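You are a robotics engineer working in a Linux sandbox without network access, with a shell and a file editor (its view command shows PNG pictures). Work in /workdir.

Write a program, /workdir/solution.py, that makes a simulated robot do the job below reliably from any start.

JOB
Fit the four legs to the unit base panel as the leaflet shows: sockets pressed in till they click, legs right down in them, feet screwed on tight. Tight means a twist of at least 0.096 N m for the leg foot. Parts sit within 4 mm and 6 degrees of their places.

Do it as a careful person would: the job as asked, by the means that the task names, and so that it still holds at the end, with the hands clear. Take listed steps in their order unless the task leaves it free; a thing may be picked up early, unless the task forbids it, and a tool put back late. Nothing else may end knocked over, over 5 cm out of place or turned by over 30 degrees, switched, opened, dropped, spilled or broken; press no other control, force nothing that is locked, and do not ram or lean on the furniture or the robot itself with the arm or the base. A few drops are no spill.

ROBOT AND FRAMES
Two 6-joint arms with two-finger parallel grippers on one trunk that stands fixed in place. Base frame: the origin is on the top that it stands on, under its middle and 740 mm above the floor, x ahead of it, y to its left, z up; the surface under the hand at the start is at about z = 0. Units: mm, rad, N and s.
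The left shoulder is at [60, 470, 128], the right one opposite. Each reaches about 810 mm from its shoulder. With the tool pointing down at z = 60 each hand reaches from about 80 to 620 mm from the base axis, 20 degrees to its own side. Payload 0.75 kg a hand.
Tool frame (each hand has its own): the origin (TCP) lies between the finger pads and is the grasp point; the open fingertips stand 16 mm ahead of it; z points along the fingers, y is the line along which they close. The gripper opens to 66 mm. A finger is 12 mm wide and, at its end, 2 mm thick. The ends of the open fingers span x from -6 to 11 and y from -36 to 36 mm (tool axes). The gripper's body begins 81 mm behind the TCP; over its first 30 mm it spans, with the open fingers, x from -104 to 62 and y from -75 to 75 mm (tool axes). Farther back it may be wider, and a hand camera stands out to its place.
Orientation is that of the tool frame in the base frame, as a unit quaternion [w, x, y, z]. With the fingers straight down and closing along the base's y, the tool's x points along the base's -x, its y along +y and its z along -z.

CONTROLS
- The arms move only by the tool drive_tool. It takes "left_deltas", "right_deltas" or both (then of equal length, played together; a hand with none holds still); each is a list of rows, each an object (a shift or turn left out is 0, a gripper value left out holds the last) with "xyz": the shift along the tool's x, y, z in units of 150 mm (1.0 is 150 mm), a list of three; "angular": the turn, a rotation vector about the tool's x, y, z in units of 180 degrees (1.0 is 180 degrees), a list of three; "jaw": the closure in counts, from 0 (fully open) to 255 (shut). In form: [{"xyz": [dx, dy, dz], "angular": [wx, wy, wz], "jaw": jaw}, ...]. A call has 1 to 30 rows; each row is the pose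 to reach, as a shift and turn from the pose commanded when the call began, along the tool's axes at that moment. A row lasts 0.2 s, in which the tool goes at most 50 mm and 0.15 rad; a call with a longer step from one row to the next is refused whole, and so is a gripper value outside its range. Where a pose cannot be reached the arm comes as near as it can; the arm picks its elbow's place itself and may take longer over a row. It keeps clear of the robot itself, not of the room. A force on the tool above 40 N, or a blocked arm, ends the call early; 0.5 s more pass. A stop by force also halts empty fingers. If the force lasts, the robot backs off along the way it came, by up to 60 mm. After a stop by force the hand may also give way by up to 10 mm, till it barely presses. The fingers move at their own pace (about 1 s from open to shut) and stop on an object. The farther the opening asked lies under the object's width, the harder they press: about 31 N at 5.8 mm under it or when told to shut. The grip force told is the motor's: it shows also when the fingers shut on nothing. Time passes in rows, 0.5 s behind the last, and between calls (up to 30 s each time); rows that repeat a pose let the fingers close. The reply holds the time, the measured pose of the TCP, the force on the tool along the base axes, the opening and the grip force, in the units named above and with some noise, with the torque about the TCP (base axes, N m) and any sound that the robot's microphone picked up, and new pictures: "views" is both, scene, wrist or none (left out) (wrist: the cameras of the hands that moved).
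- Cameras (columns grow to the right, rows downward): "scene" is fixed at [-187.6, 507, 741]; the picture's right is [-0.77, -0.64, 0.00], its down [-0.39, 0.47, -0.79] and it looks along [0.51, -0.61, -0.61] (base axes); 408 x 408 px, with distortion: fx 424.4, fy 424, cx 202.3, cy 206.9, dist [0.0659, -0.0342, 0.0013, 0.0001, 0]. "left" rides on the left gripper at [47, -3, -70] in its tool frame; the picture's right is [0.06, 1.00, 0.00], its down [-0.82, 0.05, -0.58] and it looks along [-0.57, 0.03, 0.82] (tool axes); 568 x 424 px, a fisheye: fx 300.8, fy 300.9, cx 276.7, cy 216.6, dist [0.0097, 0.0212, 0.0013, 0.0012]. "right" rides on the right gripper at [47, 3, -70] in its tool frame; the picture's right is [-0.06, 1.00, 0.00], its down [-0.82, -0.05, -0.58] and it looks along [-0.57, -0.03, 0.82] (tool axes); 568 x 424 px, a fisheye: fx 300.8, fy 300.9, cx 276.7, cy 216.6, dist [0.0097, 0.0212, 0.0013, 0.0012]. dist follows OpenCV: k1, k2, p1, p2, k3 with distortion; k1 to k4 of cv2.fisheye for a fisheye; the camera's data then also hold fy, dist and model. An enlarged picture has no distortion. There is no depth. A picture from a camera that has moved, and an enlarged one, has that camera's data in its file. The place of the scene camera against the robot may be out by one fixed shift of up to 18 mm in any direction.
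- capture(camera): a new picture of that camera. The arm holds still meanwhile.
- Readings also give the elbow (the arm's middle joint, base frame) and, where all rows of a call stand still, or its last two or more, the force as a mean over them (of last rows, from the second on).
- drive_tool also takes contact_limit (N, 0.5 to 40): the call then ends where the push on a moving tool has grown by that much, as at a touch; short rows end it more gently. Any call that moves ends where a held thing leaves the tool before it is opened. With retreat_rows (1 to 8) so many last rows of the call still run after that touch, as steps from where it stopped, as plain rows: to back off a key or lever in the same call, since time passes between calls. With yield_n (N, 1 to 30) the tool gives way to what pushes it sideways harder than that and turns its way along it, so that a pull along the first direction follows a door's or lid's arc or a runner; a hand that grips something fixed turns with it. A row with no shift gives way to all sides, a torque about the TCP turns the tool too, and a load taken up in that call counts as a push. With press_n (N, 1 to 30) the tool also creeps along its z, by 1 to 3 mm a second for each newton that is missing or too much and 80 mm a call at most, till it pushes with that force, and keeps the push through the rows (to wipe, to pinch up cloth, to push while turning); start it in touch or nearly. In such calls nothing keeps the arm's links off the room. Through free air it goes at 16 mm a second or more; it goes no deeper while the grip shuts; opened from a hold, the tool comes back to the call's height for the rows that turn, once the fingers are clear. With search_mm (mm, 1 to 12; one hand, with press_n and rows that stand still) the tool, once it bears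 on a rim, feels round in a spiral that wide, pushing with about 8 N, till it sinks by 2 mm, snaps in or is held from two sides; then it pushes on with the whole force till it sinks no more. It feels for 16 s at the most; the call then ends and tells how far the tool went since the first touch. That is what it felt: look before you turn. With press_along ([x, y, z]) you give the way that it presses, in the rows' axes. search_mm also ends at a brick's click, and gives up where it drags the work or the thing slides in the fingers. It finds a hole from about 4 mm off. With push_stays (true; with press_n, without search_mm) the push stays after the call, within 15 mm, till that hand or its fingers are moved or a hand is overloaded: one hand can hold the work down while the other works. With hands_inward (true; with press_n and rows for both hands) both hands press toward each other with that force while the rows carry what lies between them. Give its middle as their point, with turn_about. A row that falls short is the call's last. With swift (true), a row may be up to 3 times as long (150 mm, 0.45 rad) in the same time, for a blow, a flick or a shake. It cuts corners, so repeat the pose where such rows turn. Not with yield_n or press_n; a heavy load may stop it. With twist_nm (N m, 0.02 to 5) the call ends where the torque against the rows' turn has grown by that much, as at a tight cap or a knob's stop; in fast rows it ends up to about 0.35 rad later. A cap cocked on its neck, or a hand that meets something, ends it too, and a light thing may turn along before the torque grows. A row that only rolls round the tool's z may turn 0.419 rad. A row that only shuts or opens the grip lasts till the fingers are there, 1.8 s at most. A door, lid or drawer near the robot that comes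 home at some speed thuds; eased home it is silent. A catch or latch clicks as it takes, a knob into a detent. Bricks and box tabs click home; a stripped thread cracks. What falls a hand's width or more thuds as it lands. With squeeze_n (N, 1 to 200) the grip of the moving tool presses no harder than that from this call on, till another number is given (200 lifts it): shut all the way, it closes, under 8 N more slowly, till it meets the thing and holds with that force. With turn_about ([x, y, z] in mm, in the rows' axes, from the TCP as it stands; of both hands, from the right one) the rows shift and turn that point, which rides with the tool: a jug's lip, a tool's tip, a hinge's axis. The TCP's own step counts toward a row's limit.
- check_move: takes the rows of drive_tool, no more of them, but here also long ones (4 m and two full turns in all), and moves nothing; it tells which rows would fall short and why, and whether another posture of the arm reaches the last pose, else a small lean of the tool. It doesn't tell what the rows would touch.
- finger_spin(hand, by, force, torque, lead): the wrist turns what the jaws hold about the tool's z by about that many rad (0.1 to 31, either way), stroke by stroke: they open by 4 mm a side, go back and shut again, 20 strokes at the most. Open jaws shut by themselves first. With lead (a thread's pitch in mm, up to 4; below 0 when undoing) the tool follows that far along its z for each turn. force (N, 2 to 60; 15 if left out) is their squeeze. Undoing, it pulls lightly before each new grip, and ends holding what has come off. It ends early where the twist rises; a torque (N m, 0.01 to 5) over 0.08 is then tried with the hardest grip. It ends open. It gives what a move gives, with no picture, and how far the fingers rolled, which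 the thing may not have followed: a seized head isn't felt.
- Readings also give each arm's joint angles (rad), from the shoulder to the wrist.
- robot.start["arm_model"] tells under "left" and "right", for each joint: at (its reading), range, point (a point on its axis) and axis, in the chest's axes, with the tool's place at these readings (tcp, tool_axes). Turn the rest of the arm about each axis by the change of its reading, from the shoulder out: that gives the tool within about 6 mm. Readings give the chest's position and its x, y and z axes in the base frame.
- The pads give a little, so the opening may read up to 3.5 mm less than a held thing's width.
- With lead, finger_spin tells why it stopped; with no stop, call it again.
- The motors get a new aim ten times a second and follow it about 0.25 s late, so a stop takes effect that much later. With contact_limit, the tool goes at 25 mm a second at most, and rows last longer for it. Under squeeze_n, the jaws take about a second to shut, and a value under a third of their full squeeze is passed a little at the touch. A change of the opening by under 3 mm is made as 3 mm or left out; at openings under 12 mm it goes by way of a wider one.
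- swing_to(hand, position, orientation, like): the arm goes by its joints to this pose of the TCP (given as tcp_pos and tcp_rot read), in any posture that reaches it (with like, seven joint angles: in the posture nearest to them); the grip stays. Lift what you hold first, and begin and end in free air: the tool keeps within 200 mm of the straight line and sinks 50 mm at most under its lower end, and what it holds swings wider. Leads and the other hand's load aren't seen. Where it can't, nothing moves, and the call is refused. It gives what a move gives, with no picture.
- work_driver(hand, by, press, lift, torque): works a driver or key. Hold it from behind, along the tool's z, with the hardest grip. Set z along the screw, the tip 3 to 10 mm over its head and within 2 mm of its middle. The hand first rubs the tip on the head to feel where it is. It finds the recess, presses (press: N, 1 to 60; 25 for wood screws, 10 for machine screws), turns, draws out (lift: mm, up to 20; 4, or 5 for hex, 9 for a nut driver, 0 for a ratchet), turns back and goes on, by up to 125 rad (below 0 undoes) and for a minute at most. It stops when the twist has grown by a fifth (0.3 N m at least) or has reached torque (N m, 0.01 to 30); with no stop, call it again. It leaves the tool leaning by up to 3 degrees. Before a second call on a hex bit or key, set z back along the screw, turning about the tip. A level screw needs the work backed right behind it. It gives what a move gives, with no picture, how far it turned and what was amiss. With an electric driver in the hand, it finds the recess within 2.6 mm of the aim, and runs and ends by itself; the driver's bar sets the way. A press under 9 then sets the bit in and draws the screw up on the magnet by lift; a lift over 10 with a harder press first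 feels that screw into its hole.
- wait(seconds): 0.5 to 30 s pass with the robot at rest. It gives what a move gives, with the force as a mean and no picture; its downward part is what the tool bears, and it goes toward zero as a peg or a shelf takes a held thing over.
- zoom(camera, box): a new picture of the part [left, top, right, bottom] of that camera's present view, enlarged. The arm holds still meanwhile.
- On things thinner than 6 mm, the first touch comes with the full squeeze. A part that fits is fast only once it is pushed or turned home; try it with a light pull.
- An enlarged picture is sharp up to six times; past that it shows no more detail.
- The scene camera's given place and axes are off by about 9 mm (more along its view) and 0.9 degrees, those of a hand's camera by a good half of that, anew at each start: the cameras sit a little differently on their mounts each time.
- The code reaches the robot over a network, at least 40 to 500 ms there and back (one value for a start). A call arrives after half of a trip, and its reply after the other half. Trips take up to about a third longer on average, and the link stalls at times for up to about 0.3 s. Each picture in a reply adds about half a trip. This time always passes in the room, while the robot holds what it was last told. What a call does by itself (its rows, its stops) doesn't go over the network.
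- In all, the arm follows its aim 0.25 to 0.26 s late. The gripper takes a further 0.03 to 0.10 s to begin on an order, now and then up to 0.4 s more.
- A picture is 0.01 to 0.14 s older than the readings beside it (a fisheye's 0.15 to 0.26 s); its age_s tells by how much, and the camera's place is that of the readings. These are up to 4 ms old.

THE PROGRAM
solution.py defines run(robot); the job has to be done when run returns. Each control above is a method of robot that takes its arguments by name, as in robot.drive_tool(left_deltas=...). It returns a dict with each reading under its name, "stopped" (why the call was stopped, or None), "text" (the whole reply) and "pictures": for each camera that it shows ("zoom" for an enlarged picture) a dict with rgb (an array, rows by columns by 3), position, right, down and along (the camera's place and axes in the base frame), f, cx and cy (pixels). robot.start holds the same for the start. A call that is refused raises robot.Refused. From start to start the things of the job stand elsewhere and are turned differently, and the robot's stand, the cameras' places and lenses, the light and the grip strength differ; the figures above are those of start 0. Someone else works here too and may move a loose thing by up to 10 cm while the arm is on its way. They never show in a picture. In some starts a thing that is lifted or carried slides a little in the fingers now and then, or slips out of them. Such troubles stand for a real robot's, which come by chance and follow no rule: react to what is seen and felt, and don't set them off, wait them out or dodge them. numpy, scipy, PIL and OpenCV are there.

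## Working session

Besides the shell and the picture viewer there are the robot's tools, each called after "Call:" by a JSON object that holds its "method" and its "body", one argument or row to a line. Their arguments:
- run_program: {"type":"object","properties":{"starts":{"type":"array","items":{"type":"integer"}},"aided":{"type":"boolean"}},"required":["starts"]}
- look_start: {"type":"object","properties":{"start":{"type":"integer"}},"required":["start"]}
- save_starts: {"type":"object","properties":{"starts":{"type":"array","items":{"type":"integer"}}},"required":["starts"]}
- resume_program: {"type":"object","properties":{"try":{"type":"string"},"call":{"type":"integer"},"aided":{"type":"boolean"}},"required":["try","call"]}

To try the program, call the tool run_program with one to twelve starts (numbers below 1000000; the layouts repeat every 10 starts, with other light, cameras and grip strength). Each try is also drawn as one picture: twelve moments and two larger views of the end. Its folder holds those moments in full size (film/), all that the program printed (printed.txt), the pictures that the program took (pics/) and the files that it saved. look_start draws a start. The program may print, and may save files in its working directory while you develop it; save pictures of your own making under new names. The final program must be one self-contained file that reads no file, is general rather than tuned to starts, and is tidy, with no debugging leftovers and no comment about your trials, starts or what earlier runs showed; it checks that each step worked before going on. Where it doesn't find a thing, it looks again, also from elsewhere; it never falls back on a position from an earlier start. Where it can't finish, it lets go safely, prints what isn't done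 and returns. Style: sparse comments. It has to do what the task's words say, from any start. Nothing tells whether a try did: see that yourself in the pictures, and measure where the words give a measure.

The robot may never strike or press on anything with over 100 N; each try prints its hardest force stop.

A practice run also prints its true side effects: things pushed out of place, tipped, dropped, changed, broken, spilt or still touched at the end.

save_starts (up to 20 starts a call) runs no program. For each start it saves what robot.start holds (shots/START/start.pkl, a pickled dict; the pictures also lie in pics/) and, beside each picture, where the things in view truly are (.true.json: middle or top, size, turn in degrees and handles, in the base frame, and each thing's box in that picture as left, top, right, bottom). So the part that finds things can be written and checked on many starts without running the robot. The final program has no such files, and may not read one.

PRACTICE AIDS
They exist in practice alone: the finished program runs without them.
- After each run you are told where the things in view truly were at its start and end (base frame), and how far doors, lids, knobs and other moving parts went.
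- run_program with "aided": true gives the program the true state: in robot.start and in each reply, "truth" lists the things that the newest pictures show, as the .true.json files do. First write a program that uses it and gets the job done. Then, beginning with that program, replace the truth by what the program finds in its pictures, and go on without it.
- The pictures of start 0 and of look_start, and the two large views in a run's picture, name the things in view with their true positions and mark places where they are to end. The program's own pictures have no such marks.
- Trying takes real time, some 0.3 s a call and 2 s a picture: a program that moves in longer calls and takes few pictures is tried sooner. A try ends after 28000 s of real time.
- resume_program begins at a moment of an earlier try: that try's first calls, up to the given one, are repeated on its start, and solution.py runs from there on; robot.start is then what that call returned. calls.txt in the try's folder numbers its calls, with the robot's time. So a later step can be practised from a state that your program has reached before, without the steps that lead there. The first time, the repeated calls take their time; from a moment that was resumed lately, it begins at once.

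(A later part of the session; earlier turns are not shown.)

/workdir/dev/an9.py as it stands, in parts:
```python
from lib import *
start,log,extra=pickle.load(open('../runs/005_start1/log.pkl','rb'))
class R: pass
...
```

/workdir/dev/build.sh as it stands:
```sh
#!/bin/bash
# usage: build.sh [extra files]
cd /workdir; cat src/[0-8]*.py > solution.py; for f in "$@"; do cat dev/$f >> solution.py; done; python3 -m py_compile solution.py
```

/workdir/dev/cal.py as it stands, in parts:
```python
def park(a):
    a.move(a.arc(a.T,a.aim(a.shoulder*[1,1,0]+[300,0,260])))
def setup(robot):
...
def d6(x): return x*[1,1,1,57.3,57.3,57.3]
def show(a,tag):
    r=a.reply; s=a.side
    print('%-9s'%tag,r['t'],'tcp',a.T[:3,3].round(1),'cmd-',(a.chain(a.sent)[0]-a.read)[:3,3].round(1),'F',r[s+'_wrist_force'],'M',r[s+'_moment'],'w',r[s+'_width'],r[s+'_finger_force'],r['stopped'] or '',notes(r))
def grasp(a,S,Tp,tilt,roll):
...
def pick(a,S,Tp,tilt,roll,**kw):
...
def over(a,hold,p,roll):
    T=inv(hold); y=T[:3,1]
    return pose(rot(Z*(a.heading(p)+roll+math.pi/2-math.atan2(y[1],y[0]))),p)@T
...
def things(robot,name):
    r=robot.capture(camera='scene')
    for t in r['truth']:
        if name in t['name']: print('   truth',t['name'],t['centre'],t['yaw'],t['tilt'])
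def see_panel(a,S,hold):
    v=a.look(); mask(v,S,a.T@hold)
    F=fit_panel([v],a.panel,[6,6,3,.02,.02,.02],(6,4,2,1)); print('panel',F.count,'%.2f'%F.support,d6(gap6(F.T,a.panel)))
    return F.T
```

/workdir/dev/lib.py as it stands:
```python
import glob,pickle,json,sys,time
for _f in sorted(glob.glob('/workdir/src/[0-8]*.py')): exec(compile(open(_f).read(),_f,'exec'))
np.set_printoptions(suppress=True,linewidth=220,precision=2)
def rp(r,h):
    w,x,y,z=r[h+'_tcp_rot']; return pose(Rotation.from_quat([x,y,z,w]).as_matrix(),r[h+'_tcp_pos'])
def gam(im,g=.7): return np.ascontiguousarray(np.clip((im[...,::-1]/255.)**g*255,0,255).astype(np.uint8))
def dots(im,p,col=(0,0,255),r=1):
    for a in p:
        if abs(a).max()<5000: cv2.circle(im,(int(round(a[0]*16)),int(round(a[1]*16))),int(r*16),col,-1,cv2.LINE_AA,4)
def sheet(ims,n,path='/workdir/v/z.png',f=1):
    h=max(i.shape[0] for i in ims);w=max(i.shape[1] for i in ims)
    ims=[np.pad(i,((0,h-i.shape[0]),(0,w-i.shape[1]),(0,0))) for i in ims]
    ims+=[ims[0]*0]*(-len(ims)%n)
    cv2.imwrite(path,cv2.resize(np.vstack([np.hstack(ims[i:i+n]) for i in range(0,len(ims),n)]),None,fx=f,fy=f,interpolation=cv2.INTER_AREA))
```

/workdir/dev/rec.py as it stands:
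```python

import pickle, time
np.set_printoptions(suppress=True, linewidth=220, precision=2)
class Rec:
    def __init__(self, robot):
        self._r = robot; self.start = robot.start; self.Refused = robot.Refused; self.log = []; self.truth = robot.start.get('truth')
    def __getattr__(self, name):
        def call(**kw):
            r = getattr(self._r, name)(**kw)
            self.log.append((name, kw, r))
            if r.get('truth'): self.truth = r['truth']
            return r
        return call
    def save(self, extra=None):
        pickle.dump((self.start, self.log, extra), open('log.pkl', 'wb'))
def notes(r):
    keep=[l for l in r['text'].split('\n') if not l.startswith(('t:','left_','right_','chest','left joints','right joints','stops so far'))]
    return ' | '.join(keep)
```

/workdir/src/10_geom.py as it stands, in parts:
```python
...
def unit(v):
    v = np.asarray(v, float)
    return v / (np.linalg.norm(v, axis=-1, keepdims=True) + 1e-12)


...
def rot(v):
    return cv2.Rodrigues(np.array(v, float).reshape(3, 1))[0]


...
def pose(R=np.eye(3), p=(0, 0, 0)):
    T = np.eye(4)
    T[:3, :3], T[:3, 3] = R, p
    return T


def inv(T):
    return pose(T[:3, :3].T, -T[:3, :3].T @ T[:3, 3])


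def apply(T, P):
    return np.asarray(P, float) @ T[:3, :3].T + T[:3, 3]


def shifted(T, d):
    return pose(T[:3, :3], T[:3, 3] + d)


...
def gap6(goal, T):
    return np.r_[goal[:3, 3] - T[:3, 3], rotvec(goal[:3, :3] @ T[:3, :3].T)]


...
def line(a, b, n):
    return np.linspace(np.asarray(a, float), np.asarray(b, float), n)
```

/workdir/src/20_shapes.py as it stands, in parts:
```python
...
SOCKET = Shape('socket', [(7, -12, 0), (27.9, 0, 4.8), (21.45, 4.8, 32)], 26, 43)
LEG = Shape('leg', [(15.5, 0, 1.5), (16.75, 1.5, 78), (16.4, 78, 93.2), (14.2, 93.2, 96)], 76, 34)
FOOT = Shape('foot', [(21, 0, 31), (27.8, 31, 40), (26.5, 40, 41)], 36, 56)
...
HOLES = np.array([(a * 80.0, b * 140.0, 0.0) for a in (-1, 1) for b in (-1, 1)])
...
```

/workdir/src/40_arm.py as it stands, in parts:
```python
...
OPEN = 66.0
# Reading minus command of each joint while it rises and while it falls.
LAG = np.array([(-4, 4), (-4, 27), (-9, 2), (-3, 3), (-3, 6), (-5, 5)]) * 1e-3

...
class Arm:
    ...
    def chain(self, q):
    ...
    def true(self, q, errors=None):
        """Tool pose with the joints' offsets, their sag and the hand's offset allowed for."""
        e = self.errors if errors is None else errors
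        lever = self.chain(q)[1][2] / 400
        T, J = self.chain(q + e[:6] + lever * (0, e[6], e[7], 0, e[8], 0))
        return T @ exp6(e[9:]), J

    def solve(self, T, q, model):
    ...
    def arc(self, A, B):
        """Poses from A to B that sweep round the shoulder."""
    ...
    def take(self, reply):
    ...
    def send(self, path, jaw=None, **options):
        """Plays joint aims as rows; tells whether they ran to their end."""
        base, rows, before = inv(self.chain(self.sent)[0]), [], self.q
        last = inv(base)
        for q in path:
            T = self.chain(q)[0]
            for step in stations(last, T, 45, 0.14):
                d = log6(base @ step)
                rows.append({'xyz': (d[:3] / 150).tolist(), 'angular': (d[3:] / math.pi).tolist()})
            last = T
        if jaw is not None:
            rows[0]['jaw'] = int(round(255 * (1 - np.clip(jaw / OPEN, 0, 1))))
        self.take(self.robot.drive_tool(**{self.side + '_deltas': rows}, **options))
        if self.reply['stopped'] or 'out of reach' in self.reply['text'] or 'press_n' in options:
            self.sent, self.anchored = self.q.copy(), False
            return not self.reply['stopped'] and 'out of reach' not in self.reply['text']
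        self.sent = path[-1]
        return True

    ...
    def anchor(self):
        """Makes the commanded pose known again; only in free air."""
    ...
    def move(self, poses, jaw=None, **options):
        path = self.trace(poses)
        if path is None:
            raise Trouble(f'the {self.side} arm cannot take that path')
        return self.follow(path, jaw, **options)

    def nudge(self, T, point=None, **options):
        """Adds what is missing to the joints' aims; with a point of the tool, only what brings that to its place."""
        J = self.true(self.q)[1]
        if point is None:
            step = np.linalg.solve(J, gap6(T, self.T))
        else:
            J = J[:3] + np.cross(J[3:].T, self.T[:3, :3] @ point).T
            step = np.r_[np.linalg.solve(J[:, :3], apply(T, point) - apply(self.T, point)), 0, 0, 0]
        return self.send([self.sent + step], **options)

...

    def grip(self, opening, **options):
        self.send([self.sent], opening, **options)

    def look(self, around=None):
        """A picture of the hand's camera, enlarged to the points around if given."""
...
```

View /workdir/v/z.png

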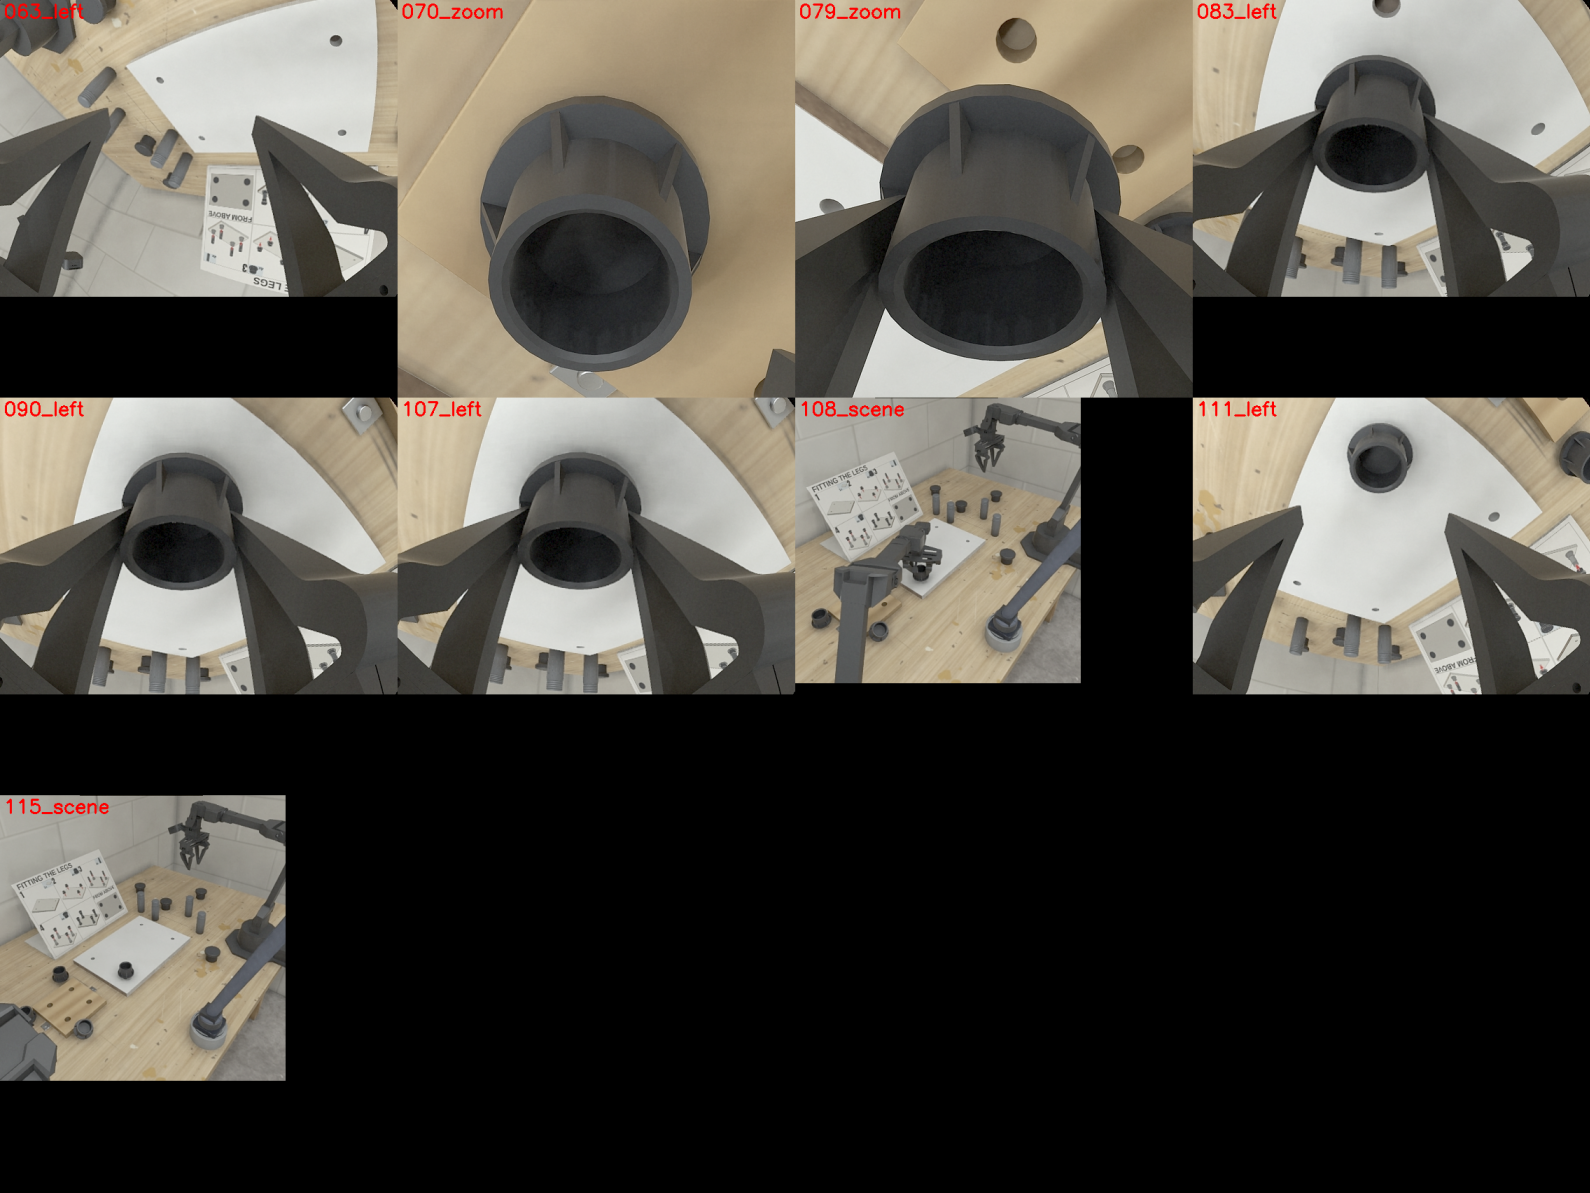

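```bash
cd /workdir; cat > dev/b4.py <<'E'
exec(open('/workdir/dev/lib.py').read())
start,log,_=pickle.load(open(glob.glob('runs/%s*/log.pkl'%sys.argv[1])[0],'rb'))
class Rb: pass
rb=Rb(); rb.start=start
side=sys.argv[2]; a=Arm(rb,side); cmd=a.read.copy(); sent=a.q.copy()
for i,(name,kw,r) in enumerate(log):
    if name=='swing_to' and kw['hand']==side:
        w,x,y,z=kw['orientation']; cmd=pose(Rotation.from_quat([x,y,z,w]).as_matrix(),kw['position'])
    elif name=='drive_tool' and side+'_deltas' in kw:
        row=kw[side+'_deltas'][-1]; cmd=cmd@pose(rot(np.array(row['angular'])*math.pi),np.array(row['xyz'])*150)
    else: continue
    q0=a.q; a.take(r); s0=sent; sent=a.solve(cmd,a.q,a.chain)
    if int(sys.argv[3])<=i<=int(sys.argv[4]):
        f=lambda v:' '.join('%6.1f'%x for x in v*1e3)
        print(i,r['t'],len(kw.get(side+'_deltas',[])),'ds',f(sent-s0),'| dq',f(a.q-q0),'| e',f(a.q-sent))
E
python3 dev/b4.py 007 left 52 95
```

```text
52 85.9 17 ds  879.9  399.4  148.5    7.2 -772.7   -5.5 | dq  868.7  363.8  162.6    4.8 -767.5  -15.3 | e    0.0   -3.3    3.8   -2.1    3.9    4.2
53 86.8 1 ds   -0.0   -0.0    0.0    0.0    0.0   -0.0 | dq    0.4    1.3    2.6   -0.2   -3.9    0.5 | e    0.4   -2.0    6.5   -2.3   -0.0    4.8
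55 88.3 2 ds  -11.1   58.6   43.7   -1.1 -102.6   -1.6 | dq  -11.3   63.4   34.5   -0.9  -92.8   -5.5 | e    0.2    2.8   -2.8   -2.1    9.8    0.9
56 89.3 1 ds    1.6    8.7    7.7    3.4  -23.4   -2.0 | dq    2.6    6.2   11.9    1.6  -29.8    0.9 | e    1.3    0.3    1.4   -3.9    3.4    3.7
57 90.2 1 ds    3.0   13.4   -3.1    0.0    0.0   -0.0 | dq   -0.4   15.8   -0.8    1.1   -2.3   -0.1 | e   -2.2    2.7    3.7   -2.8    1.1    3.6
58 91.2 1 ds    5.4    5.7   -2.9   -0.0    0.0    0.0 | dq    6.6    4.4    0.8   -2.0   -0.7    3.4 | e   -0.9    1.4    7.4   -4.8    0.4    7.0
59 92.2 1 ds    0.5    5.5   -4.4    0.0   -0.0   -0.0 | dq    0.6    5.3   -1.4   -0.4    0.7   -0.9 | e   -0.8    1.3   10.4   -5.2    1.1    6.2
60 94.1 1 ds   -0.0   -0.0    0.0    0.0   -0.0   -0.0 | dq    0.2    0.9    1.8   -0.1   -2.7    0.3 | e   -0.6    2.1   12.2   -5.3   -1.6    6.5
61 96.2 7 ds    0.0 -182.7 -219.5   -9.3  372.4   15.5 | dq   -0.3 -151.1 -211.2   -0.2  365.0    8.2 | e   -0.9   33.7   20.5    3.9   -9.0   -0.8
63 98.9 8 ds  202.0  651.4 -730.5    9.9  111.3  -11.5 | dq  203.6  615.3 -724.3    1.8  116.5   -3.7 | e    0.7   -2.4   26.7   -4.2   -3.8    6.9
64 99.8 1 ds    0.0    0.0   -0.0   -0.0    0.0    0.0 | dq    1.3    5.2   -9.9   -1.1    3.0   -0.2 | e    2.0    2.8   16.8   -5.3   -0.7    6.7
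66 101.5 3 ds  -11.3 -166.2  361.2   -2.8 -188.0    2.2 | dq  -16.4 -146.2  350.4    4.7 -191.7  -10.9 | e   -3.1   22.8    6.0    2.2   -4.4   -6.3
67 102.4 1 ds    4.9  -16.3    1.6   -0.1   -5.9    3.2 | dq    4.9    0.2    1.4   -1.1   -1.6    5.4 | e   -3.1   39.3    5.8    1.2   -0.1   -4.2
68 103.4 1 ds    3.1   -3.6   -7.2    0.0   -0.0   -0.0 | dq    4.1   -1.6    2.8   -2.0   -2.9    4.9 | e   -2.2   41.2   15.8   -0.9   -2.9    0.8
69 104.3 1 ds    1.6    4.2   -9.9    0.0   -0.0   -0.0 | dq    4.1   -0.5   -2.9   -4.8    0.8    3.3 | e    0.4   36.5   22.8   -5.7   -2.1    4.0
70 105.2 1 ds    0.1    8.7   -9.0    0.0    0.0   -0.0 | dq    0.4   -0.4  -11.5    0.3    0.3    1.9 | e    0.7   27.4   20.3   -5.3   -1.9    5.9
72 106.6 1 ds   -0.5   13.6    1.0   -0.0    0.0    0.0 | dq    0.5   -0.3   -6.8   -1.2    0.8   -0.2 | e    1.7   13.5   12.4   -6.5   -1.1    5.7
73 107.5 1 ds   -0.5   18.5    6.0   -0.0   -0.0    0.0 | dq   -0.5   10.0   -3.8    2.3    1.9   -0.3 | e    1.7    4.9    2.6   -4.2    0.9    5.5
74 108.4 1 ds   -0.0    2.2    3.1   -0.0   -5.3    0.0 | dq    0.0    2.9   -0.2    0.4    1.9   -1.8 | e    1.7    5.6   -0.7   -3.8    8.0    3.7
75 109.3 1 ds   -0.0    2.2    3.1    0.0   -5.3   -0.0 | dq    0.4    1.5    3.5   -1.2   -6.8    0.9 | e    2.1    5.0   -0.4   -5.1    6.6    4.6
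76 110.3 1 ds   -0.0    2.2    3.1    0.0   -5.3   -0.0 | dq   -0.1    1.3    5.3   -0.0   -6.7   -0.0 | e    2.0    4.1    1.9   -5.1    5.2    4.6
77 111.2 1 ds    0.0    2.3    3.0   -0.0   -5.3    0.0 | dq    0.1    0.3   -0.5   -0.0    0.2    0.1 | e    2.1    2.1   -1.6   -5.1   10.7    4.7
78 112.2 1 ds    0.0    2.3    3.0    0.0   -5.3   -0.0 | dq   -1.0   -1.1    2.8    1.9   -7.2   -0.0 | e    1.1   -1.3   -1.8   -3.3    8.8    4.7
79 113.2 1 ds   -0.0    2.2    3.1    0.0   -5.3    0.0 | dq    1.3    0.2    0.8   -3.6   -6.2    2.8 | e    2.4   -3.3   -4.1   -6.9    7.9    7.5
80 114.1 1 ds   -0.0    2.3    2.9    0.0   -5.2   -0.1 | dq   -0.3   -0.3    0.9    1.1   -3.5   -1.9 | e    2.0   -5.8   -6.2   -5.8    9.5    5.7
81 115.1 1 ds   -0.0    2.3    3.0    0.0   -5.3   -0.0 | dq   -0.4   -0.2    1.9    2.0   -7.1   -1.2 | e    1.6   -8.3   -7.2   -3.9    7.7    4.5
82 116.0 1 ds   -0.0    2.3    3.0    0.0   -5.3   -0.0 | dq    0.4    0.5   -0.5   -1.2   -1.7    0.9 | e    2.0  -10.1  -10.8   -5.1   11.3    5.5
83 116.9 1 ds   -0.0    2.3    3.0    0.0   -5.3   -0.0 | dq   -0.5    1.2   -2.0    1.1   -1.9   -1.0 | e    1.5  -11.2  -15.7   -4.0   14.7    4.5
84 117.9 1 ds   -0.0    2.3    3.0    0.0   -5.3   -0.0 | dq    0.8   -1.1    3.3   -1.4   -8.6    0.3 | e    2.3  -14.6  -15.4   -5.4   11.3    4.8
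85 118.8 1 ds   -0.0    2.3    3.0    0.0   -5.3   -0.0 | dq   -0.7   -1.3    3.2    2.1   -7.3   -1.5 | e    1.6  -18.2  -15.1   -3.4    9.2    3.3
88 120.9 1 ds    0.0   -0.0    0.0   -0.0    0.0    0.0 | dq   -1.3   22.3   16.8    3.3   -4.1   -0.3 | e    0.3    4.1    1.7   -0.1    5.1    3.0
89 123.0 7 ds   -0.0 -116.2 -273.7   -4.1  354.6   12.8 | dq   -0.8  -74.9 -253.6   -3.3  339.6    8.4 | e   -0.5   45.4   21.8    0.7  -10.0   -1.4
91 128.3 20 ds -983.6 -669.5  621.6   -3.1  270.6  -15.2 | dq -981.0 -688.8  604.7   -5.5  274.1  -13.2 | e    2.0   26.2    4.9   -1.7   -6.5    0.6
92 129.4 2 ds  -97.8  -59.3   27.6   -0.1   50.9   -0.6 | dq  -97.6  -58.1   21.4    1.9   52.0   -2.0 | e    2.1   27.3   -1.4    0.3   -5.5   -0.8
```

```bash
cd /workdir; cat > dev/b5.py <<'E'
exec(open('/workdir/dev/lib.py').read())
import matplotlib; matplotlib.use('Agg'); import matplotlib.pyplot as plt
fig,ax=plt.subplots(3,6,figsize=(18,9))
for row_i,(run,side) in enumerate([('007_start0','left'),('007_start0','right'),('005_start1','right')]):
    start,log,_=pickle.load(open('runs/%s/log.pkl'%run,'rb'))
    class Rb: pass
    rb=Rb(); rb.start=start
    a=Arm(rb,side); cmd=a.read.copy(); sent=a.q.copy(); D=[]
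    for i,(name,kw,r) in enumerate(log):
        if name=='swing_to' and kw['hand']==side:
            w,x,y,z=kw['orientation']; cmd=pose(Rotation.from_quat([x,y,z,w]).as_matrix(),kw['position'])
        elif name=='drive_tool' and side+'_deltas' in kw:
            row=kw[side+'_deltas'][-1]; cmd=cmd@pose(rot(np.array(row['angular'])*math.pi),np.array(row['xyz'])*150)
        else: continue
        q0=a.q; a.take(r); sent=a.solve(cmd,a.q,a.chain)
        if sent is None or 'out of reach' in r['text'] or r['stopped']: break
        J=a.chain(a.q)[1]; tau=J[:3].T@r[side+'_wrist_force']/1000+J[3:].T@r[side+'_moment']
        D.append(np.r_[a.q-sent,tau,J[2]/1000,a.q-q0])
    D=np.array(D)
    for j in range(6):
        A=np.c_[D[:,j],D[:,12+j],np.ones(len(D))]; c=np.linalg.lstsq(A,D[:,6+j],rcond=None)[0]
        print(run,side,j,c,np.std(A@c-D[:,6+j]).round(3))
        ax[row_i,j].scatter(D[:,j]*1e3,D[:,6+j],c=np.clip(D[:,18+j],-.01,.01),cmap='coolwarm',s=14); ax[row_i,j].grid()
plt.tight_layout(); plt.savefig('v/z.png',dpi=90)
E
python3 dev/b5.py
```

```text
Traceback (most recent call last):
  File "/workdir/dev/b5.py", line 2, in <module>
    import matplotlib; matplotlib.use('Agg'); import matplotlib.pyplot as plt
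    ^^^^^^^^^^^^^^^^^
ModuleNotFoundError: No module named 'matplotlib'
```

View /workdir/v/z.png

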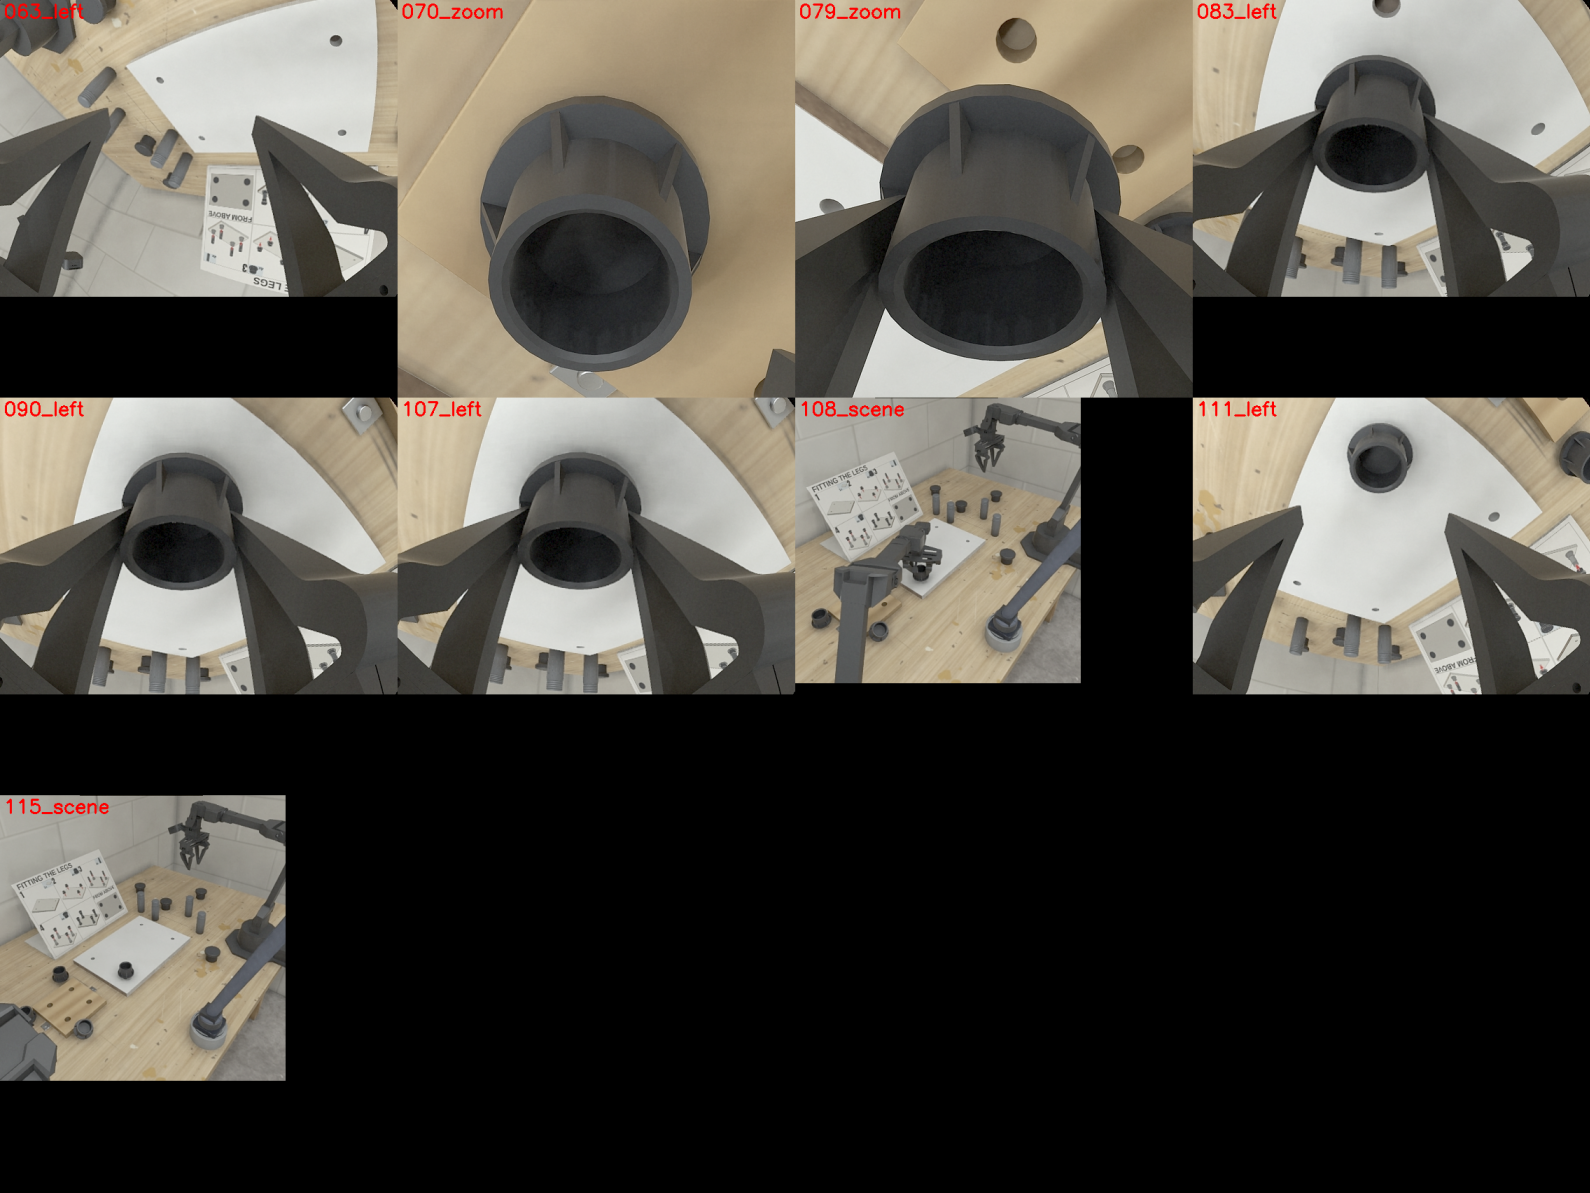

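```bash
cd /workdir; cat >> dev/lib.py <<'E'
def plot(x,y,c=None,title='',w=260,h=220):
    im=np.full((h,w,3),255,np.uint8); x=np.asarray(x,float); y=np.asarray(y,float)
    x0,x1,y0,y1=x.min(),x.max()+1e-9,y.min(),y.max()+1e-9
    f=lambda a,b:(int(10+(a-x0)/(x1-x0)*(w-20)),int(h-10-(b-y0)/(y1-y0)*(h-40)))
    cv2.line(im,f(x0,0),f(x1,0),(200,200,200)); cv2.line(im,f(0,y0),f(0,y1),(200,200,200))
    for i in range(len(x)):
        k=0 if c is None else float(np.clip(c[i],-1,1)); cv2.circle(im,f(x[i],y[i]),2,(int(max(-k,0)*255),int((1-abs(k))*170),int(max(k,0)*255)),-1)
    cv2.putText(im,'%s x %.3g..%.3g y %.3g..%.3g'%(title,x0,x1,y0,y1),(2,14),0,.38,(0,0,0),1); cv2.rectangle(im,(0,0),(w-1,h-1),(0,0,0))
    return im
E
sed -i '/matplotlib/d; /plt.subplots/d; /plt.tight/d' dev/b5.py
sed -i 's/^for row_i/ims=[]\nfor row_i/; s/ax\[row_i,j\].scatter.*/ims.append(plot(D[:,j]*1e3,D[:,6+j],D[:,18+j]*100,"j%d"%(j+1)))/' dev/b5.py; echo 'sheet(ims,6)' >> dev/b5.py; python3 dev/b5.py
```

```text
007_start0 left 0 [27.04  0.   -0.13] 0.289
007_start0 left 1 [138.05  -0.43  -3.12] 3.342
007_start0 left 2 [389.84 -18.94  -8.85] 3.067
007_start0 left 3 [ 2.38 25.6   0.05] 0.104
007_start0 left 4 [-145.61  -28.45   -1.  ] 2.638
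007_start0 left 5 [  2.04 234.88   0.01] 0.03
007_start0 right 0 [ 3.54  0.   -0.  ] 0.339
007_start0 right 1 [-27.68 -10.67  -3.31] 0.639
007_start0 right 2 [355.33  14.03   3.02] 3.067
007_start0 right 3 [-0.7  11.02  0.02] 0.154
007_start0 right 4 [-125.99   12.66    0.73] 2.721
007_start0 right 5 [  4.51 199.74   0.01] 0.024
005_start1 right 0 [17.99  0.    0.02] 0.323
005_start1 right 1 [33.14 -0.08 -0.09] 1.7
005_start1 right 2 [323.71  -8.5   -5.11] 2.289
005_start1 right 3 [  8.61 -21.66   0.03] 0.177
005_start1 right 4 [-49.06 -10.27  -0.69] 2.203
005_start1 right 5 [   1.27 -111.7    -0.01] 0.042
```

View /workdir/v/z.png

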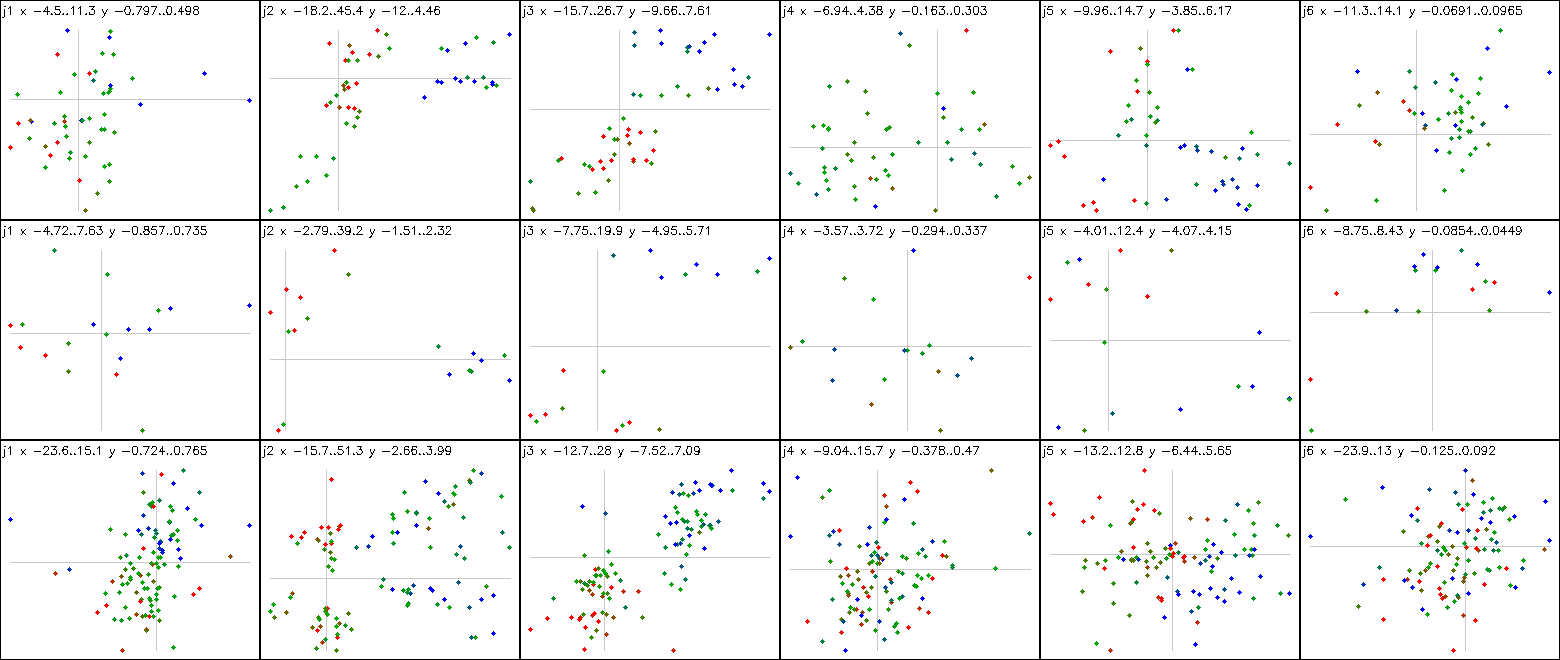

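```bash
cd /workdir; cat > dev/b6.py <<'E'
exec(open('/workdir/dev/lib.py').read())
for row_i,(run,side) in enumerate([('007_start0','left'),('007_start0','right'),('005_start1','right'),('006_start1','right')]):
    start,log,_=pickle.load(open('runs/%s/log.pkl'%run,'rb'))
    class Rb: pass
    rb=Rb(); rb.start=start
    a=Arm(rb,side); cmd=a.read.copy(); sent=a.q.copy(); A=[];B=[]
    for i,(name,kw,r) in enumerate(log):
        if name=='swing_to' and kw['hand']==side:
            w,x,y,z=kw['orientation']; cmd=pose(Rotation.from_quat([x,y,z,w]).as_matrix(),kw['position'])
        elif name=='drive_tool' and side+'_deltas' in kw:
            row=kw[side+'_deltas'][-1]; cmd=cmd@pose(rot(np.array(row['angular'])*math.pi),np.array(row['xyz'])*150)
        else: continue
        q0=a.q; a.take(r); sent=a.solve(cmd,a.q,a.chain)
        if sent is None or 'out of reach' in r['text'] or r['stopped']: break
        J=a.chain(a.q)[1].copy(); J[:3]/=1000; M=np.linalg.inv(J.T); e=a.q-sent
        A.append(np.c_[M*e,M[:,[1,2,4]]*J[2,[1,2,4]]]); B.append(np.r_[r[side+'_wrist_force'],r[side+'_moment']])
    A=np.array(A);B=np.array(B)
    for sl in (slice(0,3),slice(3,6)):
        c=np.linalg.lstsq(A[:,sl].reshape(-1,9),B[:,sl].ravel(),rcond=None)[0]
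        print(run,side,c,np.std(A[:,sl]@c-B[:,sl],0),np.std(B[:,sl],0))
E
python3 dev/b6.py
```

```text
007_start0 left [ 46.08 141.44 140.86 -59.32 143.51 -16.24   8.54   7.19  32.86] [4.01 7.02 4.24] [ 7.5  12.18  8.23]
007_start0 left [-7.91  5.3  -3.33 -6.32 38.85  2.78  7.47  6.8   5.89] [0.23 0.19 0.02] [0.32 0.27 0.03]
007_start0 right [ 24.76 221.76  89.93  49.07 -72.02 -39.5    8.39   0.49 -19.38] [3.84 2.77 4.52] [11.89  9.5   5.91]
007_start0 right [-12.31  14.41 -56.29  16.7   65.24  -1.98  11.28   9.04   9.35] [0.09 0.14 0.03] [0.18 0.27 0.03]
005_start1 right [   5.33   92.74  137.93  -13.94 -133.69   -3.05    2.65    1.69   -2.6 ] [5.05 4.91 4.83] [8.47 8.18 6.59]
005_start1 right [-1.47 -0.8  -3.6   2.44 24.59 -0.2   2.43  2.39  2.77] [0.16 0.18 0.04] [0.21 0.21 0.03]Traceback (most recent call last):
  File "/workdir/dev/b6.py", line 3, in <module>
    start,log,_=pickle.load(open('runs/%s/log.pkl'%run,'rb'))
                            ~~~~^^^^^^^^^^^^^^^^^^^^^^^^^^^^
FileNotFoundError: [Errno 2] No such file or directory: 'runs/006_start1/log.pkl'
```

```bash
cd /workdir; python3 - <<'E'
s=open('src/40_arm.py').read()
a=s.index("    def nudge("); b=s.index("    def grip(")
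s=s[:a]+'''    def nudge(self, T, point, strict=False):
        """Adds to the joints' aims what is missing to T, sparing the joints that would have to turn back."""
        J = self.true(self.q)[1]
        J[:3] += np.cross(J[3:].T, self.T[:3, :3] @ point).T
        miss = np.r_[apply(T, point) - apply(self.T, point), gap6(T, self.T)[3:]]
        step = np.linalg.solve(J, miss if strict else np.r_[0, 0, miss[2], 0, 0, 0])
        free = 0.5 * abs(step) + (0.01, 0, 0, 0, 0, 0) + 1e-4
        weights = 1 / np.array([0.1, 0.1, 1.5, 0.02, 0.02, 0.05])
        A = J * free * weights[:, None]
        step += free * np.linalg.solve(A.T @ A + np.eye(6), A.T @ ((miss - J @ step) * weights))
        return self.send([self.sent + step])

    def ease(self, T, point, way=Z):
        """Comes to T along a straight line, on which the joints' friction stays the same."""
        self.move(self.arc(self.T, shifted(T, way * 62)) + [shifted(T, way * h) for h in (52, 42, 34)])
        for h in (25, 17, 11, 6, 3, 0):
            self.nudge(shifted(T, way * h), point, h > 15)
        self.ahead = self.sent - self.q
        return apply(T, point) - apply(self.T, point)

    def push(self, force, sink=0.0, rows=1):
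        """Bears down with force (a vector), ready to go on by sink mm."""
        J = self.true(self.q)[1]
        aim = self.q + self.ahead + J[:3].T @ force / STIFFNESS + np.linalg.solve(J, np.r_[unit(force) * sink, 0, 0, 0])
        return self.send(list(line(self.sent, aim, rows + 1)[1:]))

'''+s[b:]
s=s.replace("LAG = np.array([(-4, 4), (-4, 27), (-9, 2), (-3, 3), (-3, 6), (-5, 5)]) * 1e-3","LAG = np.array([(-3, 3), (1, 33), (-4, 14), (-4, 4), (-5, 8), (-5, 5)]) * 1e-3\nSTIFFNESS = np.array([43, 265, 227, 10, 37, 10]) * 1e3")
open('src/40_arm.py','w').write(s)
E
cat >> dev/cal.py <<'E'
def lift(a,hs=(3,8,15,30,60)):
    return a.move([shifted(a.T,Z*h) for h in hs])
def hole_look(a,S,hold,k,z):
    h=apply(a.panel,HOLES[k]); T=over(a,hold,h+Z*z,0)
    a.move(a.arc(a.T,shifted(T,Z*60+T[:3,0]*[-30,-30,0]))); a.send([a.sent])
    a.panel=see_panel(a,S,hold)
    return apply(a.panel,HOLES[k])
E
sed -i 's/print(.ease.,a.ease(G,np.zeros(3))/print("ease",a.ease(G,np.zeros(3))/' dev/cal.py
cat > dev/exp5.py <<'E'
def run(robot):
    robot=Rec(robot)
    try:
        R,L=setup(robot)
        a=L; hold=pick(a,SOCKET,pose(p=(338,138,18)),.25,0); tip=apply(hold,-12*Z)
        for off in ((3,0),(0,3),(-2,0),(0,-2),(1.2,0),(0,0)):
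            h=hole_look(a,SOCKET,hold,1,14); T=over(a,hold,h+Z*13.5+np.r_[off,0],0)
            print('OFF',off,'ease',a.ease(T,tip),d6(gap6(T,a.T))[3:])
            for f in (1,2,4,6):
                a.push(-Z*f,1); print('   ',f,apply(a.T,tip)-h,a.reply['left_wrist_force'],notes(a.reply))
            if apply(a.T,tip)[2]-h[2]<-1.5: break
            lift(a)
        for f in (6,9,12,15,20,25,30):
            a.push(-Z*f,1); print('   ',f,apply(a.T,tip)-h,a.reply['left_wrist_force'],notes(a.reply))
        a.push(-Z*.1); a.look(); things(robot,'socket')
        a.grip(OPEN); show(a,'open')
        a.anchor(); lift(a,(3,8,15,30,60,90,120)); a.look()
        park(a)
        a=R; hold=pick(a,LEG,pose(p=(270,-415,0)),0,0); tip=apply(hold,0*Z)
        h=hole_look(a,LEG,hold,1,34)+Z*32; T=over(a,hold,h+Z*1.5,0)
        print('ease',a.ease(T,tip),d6(gap6(T,a.T))[3:])
        for f in (1,2,4,4,4,4,6,6,9,12,15,20,25):
            a.push(-Z*f,1); print('   ',f,apply(a.T,tip)-h,a.reply['right_wrist_force'],notes(a.reply))
        a.push(-Z*.1); a.look(); things(robot,'unit leg')
        a.grip(OPEN); show(a,'open')
        a.anchor(); lift(a,(3,8,15,30,60,90,120)); a.look()
        hold=pick(a,FOOT,pose(p=(149,-296,0)),0,0); tip=apply(hold,0*Z)
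        lift(a,(30,60,90))
        h=hole_look(a,FOOT,hold,1,103)+Z*101; T=over(a,hold,h+Z*1.5,0)
        print('ease',a.ease(T,tip),d6(gap6(T,a.T))[3:])
        for f in (1,2,3,3,3):
            a.push(-Z*f,1); print('   ',f,apply(a.T,tip)-h,a.reply['right_wrist_force'],notes(a.reply))
        a.push(-Z*.1); a.look(); things(robot,'foot')
        for k in range(4):
            a.take(robot.finger_spin(hand='right',by=6.28,force=15,torque=.15,lead=3)); show(a,'spin'); a.look()
        things(robot,'')
    finally:
        robot.save()
E
dev/build.sh rec.py cal.py exp5.py
```

```text
(no output)
```

Call:
{"method": "run_program", "body": {
  "starts": [0],
  "aided": true
}}

```text
start 0: the program crashed; ended at 176 s after 136 calls; force stops 1, the hardest at 40 N; side effects: unit leg is still touched; picture: runs/008_start0/film.png
truly, at the start (base frame, mm): unit leg middle [376.0, -496.0, 48.0], turned 143.0 degrees; unit leg middle [270.0, -415.0, 48.0], turned -88.0 degrees; unit leg middle [475.0, -380.0, 48.0], turned -103.0 degrees; unit leg middle [568.0, -394.0, 48.0], turned -180.0 degrees; leg socket middle [439.0, 293.0, 22.0], turned 123.0 degrees; leg foot middle [417.0, -670.0, 21.0], turned -141.0 degrees; leg socket middle [501.0, 120.0, 22.0], turned 113.0 degrees; leg foot middle [149.0, -296.0, 21.0], turned -32.0 degrees; leg socket middle [274.0, 215.0, 22.0], turned -89.0 degrees; leg foot middle [493.0, -486.0, 21.0], turned -34.0 degrees; leg socket middle [338.0, 138.0, 28.0], turned -90.0 degrees; leg foot middle [689.0, -534.0, 21.0], turned 80.0 degrees; unit base panel middle [400.0, -150.0, 9.0], turned -90.0 degrees
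truly, at the end (base frame, mm): unit leg middle [376.0, -496.0, 48.0], turned 143.0 degrees; unit leg middle [267.0, -418.0, 169.0], turned -87.0 degrees; unit leg middle [475.0, -380.0, 48.0], turned -103.0 degrees; unit leg middle [568.0, -394.0, 48.0], turned -180.0 degrees; leg socket middle [439.0, 293.0, 22.0], turned 123.0 degrees; leg foot middle [417.0, -670.0, 21.0], turned -141.0 degrees; leg socket middle [501.0, 120.0, 22.0], turned 113.0 degrees; leg foot middle [149.0, -296.0, 21.0], turned -32.0 degrees; leg socket middle [274.0, 215.0, 22.0], turned -89.0 degrees; leg foot middle [493.0, -486.0, 21.0], turned -34.0 degrees; leg socket middle [321.0, -13.0, 28.0], turned -106.0 degrees; leg foot middle [689.0, -534.0, 21.0], turned 80.0 degrees; unit base panel middle [401.0, -153.0, 9.0], turned -90.0 degrees
3] [0.5, 0.7, 8.8] 
    4 [0.37 2.39 0.73] [2.5, -4.6, 11.0] 
    6 [0.27 2.39 0.73] [5.3, -9.6, 16.5] 
panel 225 0.96 [ 0.02  0.11 -0.16  0.01  0.08 -0.02]
OFF (-2, 0) ease [-0.74  0.11 -0.33] [-0.   -0.06 -0.01]
    1 [-0.93  0.36 -1.08] [2.3, -2.9, 6.6] 
    2 [-0.62 -0.08 -2.46] [1.4, -5.7, 6.3] 
    4 [-0.81 -0.11 -5.84] [4.4, -7.1, 7.5] 
    6 [ -1.19   1.01 -10.34] [7.3, -12.8, 13.5] 
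    6 [ -1.09   0.94 -10.45] [7.2, -13.5, 16.7] 
    9 [ -1.     0.79 -10.52] [5.8, -8.4, 15.9] 
    12 [ -1.1    0.85 -10.59] [10.4, -17.6, 20.1] 
    15 [ -0.9    0.91 -11.27] [11.5, -22.9, 20.8] heard: snap
    20 [ -0.93   0.79 -11.33] [-1.6, 2.0, -1.2] stopped in row 1 (left hand): the force on the tool passed its limit at 40 N (the readings are from after the stop); the commanded pose is now the measured one
    25 [ -1.79   2.33 -11.33] [15.1, -29.6, 22.4] 
    30 [ -1.9    2.54 -11.33] [10.1, -19.4, 8.5] 
   truth leg socket [439.0, 293.0, 22.0] 123.0 0
   truth leg socket [501.0, 120.0, 22.0] 113.0 0
   truth leg socket [274.0, 215.0, 22.0] -89.0 29
   truth leg socket [321.0, -13.0, 31.0] -106.0 0
open      152.0 tcp [321.9 -17.7  73.1] cmd- [ -5.8  10.6 -25.4] F [-0.1, -2.6, -7.0] M [0.49, 0.16, -0.01] w 65.6 0.1  
seen leg 139 0.81 [ 0.38  0.93  1.53  0.01 -2.39  0.  ]
ease [0.28 0.42 0.96] [ 0.01 -0.05 -0.12]
at        172.1 tcp [ 270.1 -414.5   76.6] cmd- [ 2.3  1.3 -0.6] F [-0.5, -1.8, 7.2] M [-0.18, 0.31, 0.1] w 66.0 0.0  
shut      173.4 tcp [ 269.9 -414.8   76. ] cmd- [2.5 1.6 0. ] F [-2.8, -2.4, 5.0] M [0.02, 0.07, 0.03] w 32.1 31.2  
lifted    175.6 tcp [ 267.3 -415.9  196.4] cmd- [ 2.1  2.1 11.1] F [2.2, 2.0, -7.6] M [0.04, -0.25, 0.01] w 32.1 31.3  
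held 124 0.99 [-3.1  -1.65 -0.64 -0.15 -0.73  0.  ] [0.06 0.07 0.21 0.09 0.18 0.57]
Traceback (most recent call last):
  File "solution.py", line 753, in run
    h=hole_look(a,LEG,hold,1,34)+Z*32; T=over(a,hold,h+Z*1.5,0)
      ~~~~~~~~~^^^^^^^^^^^^^^^^^
  File "solution.py", line 731, in hole_look
    a.move(a.arc(a.T,shifted(T,Z*60+T[:3,0]*[-30,-30,0]))); a.send([a.sent])
    ~~~~~~^^^^^^^^^^^^^^^^^^^^^^^^^^^^^^^^^^^^^^^^^^^^^^^^
  File "solution.py", line 558, in move
    raise Trouble(f'the {self.side} arm cannot take that path')
<run_path>.Trouble: the right arm cannot take that path
```

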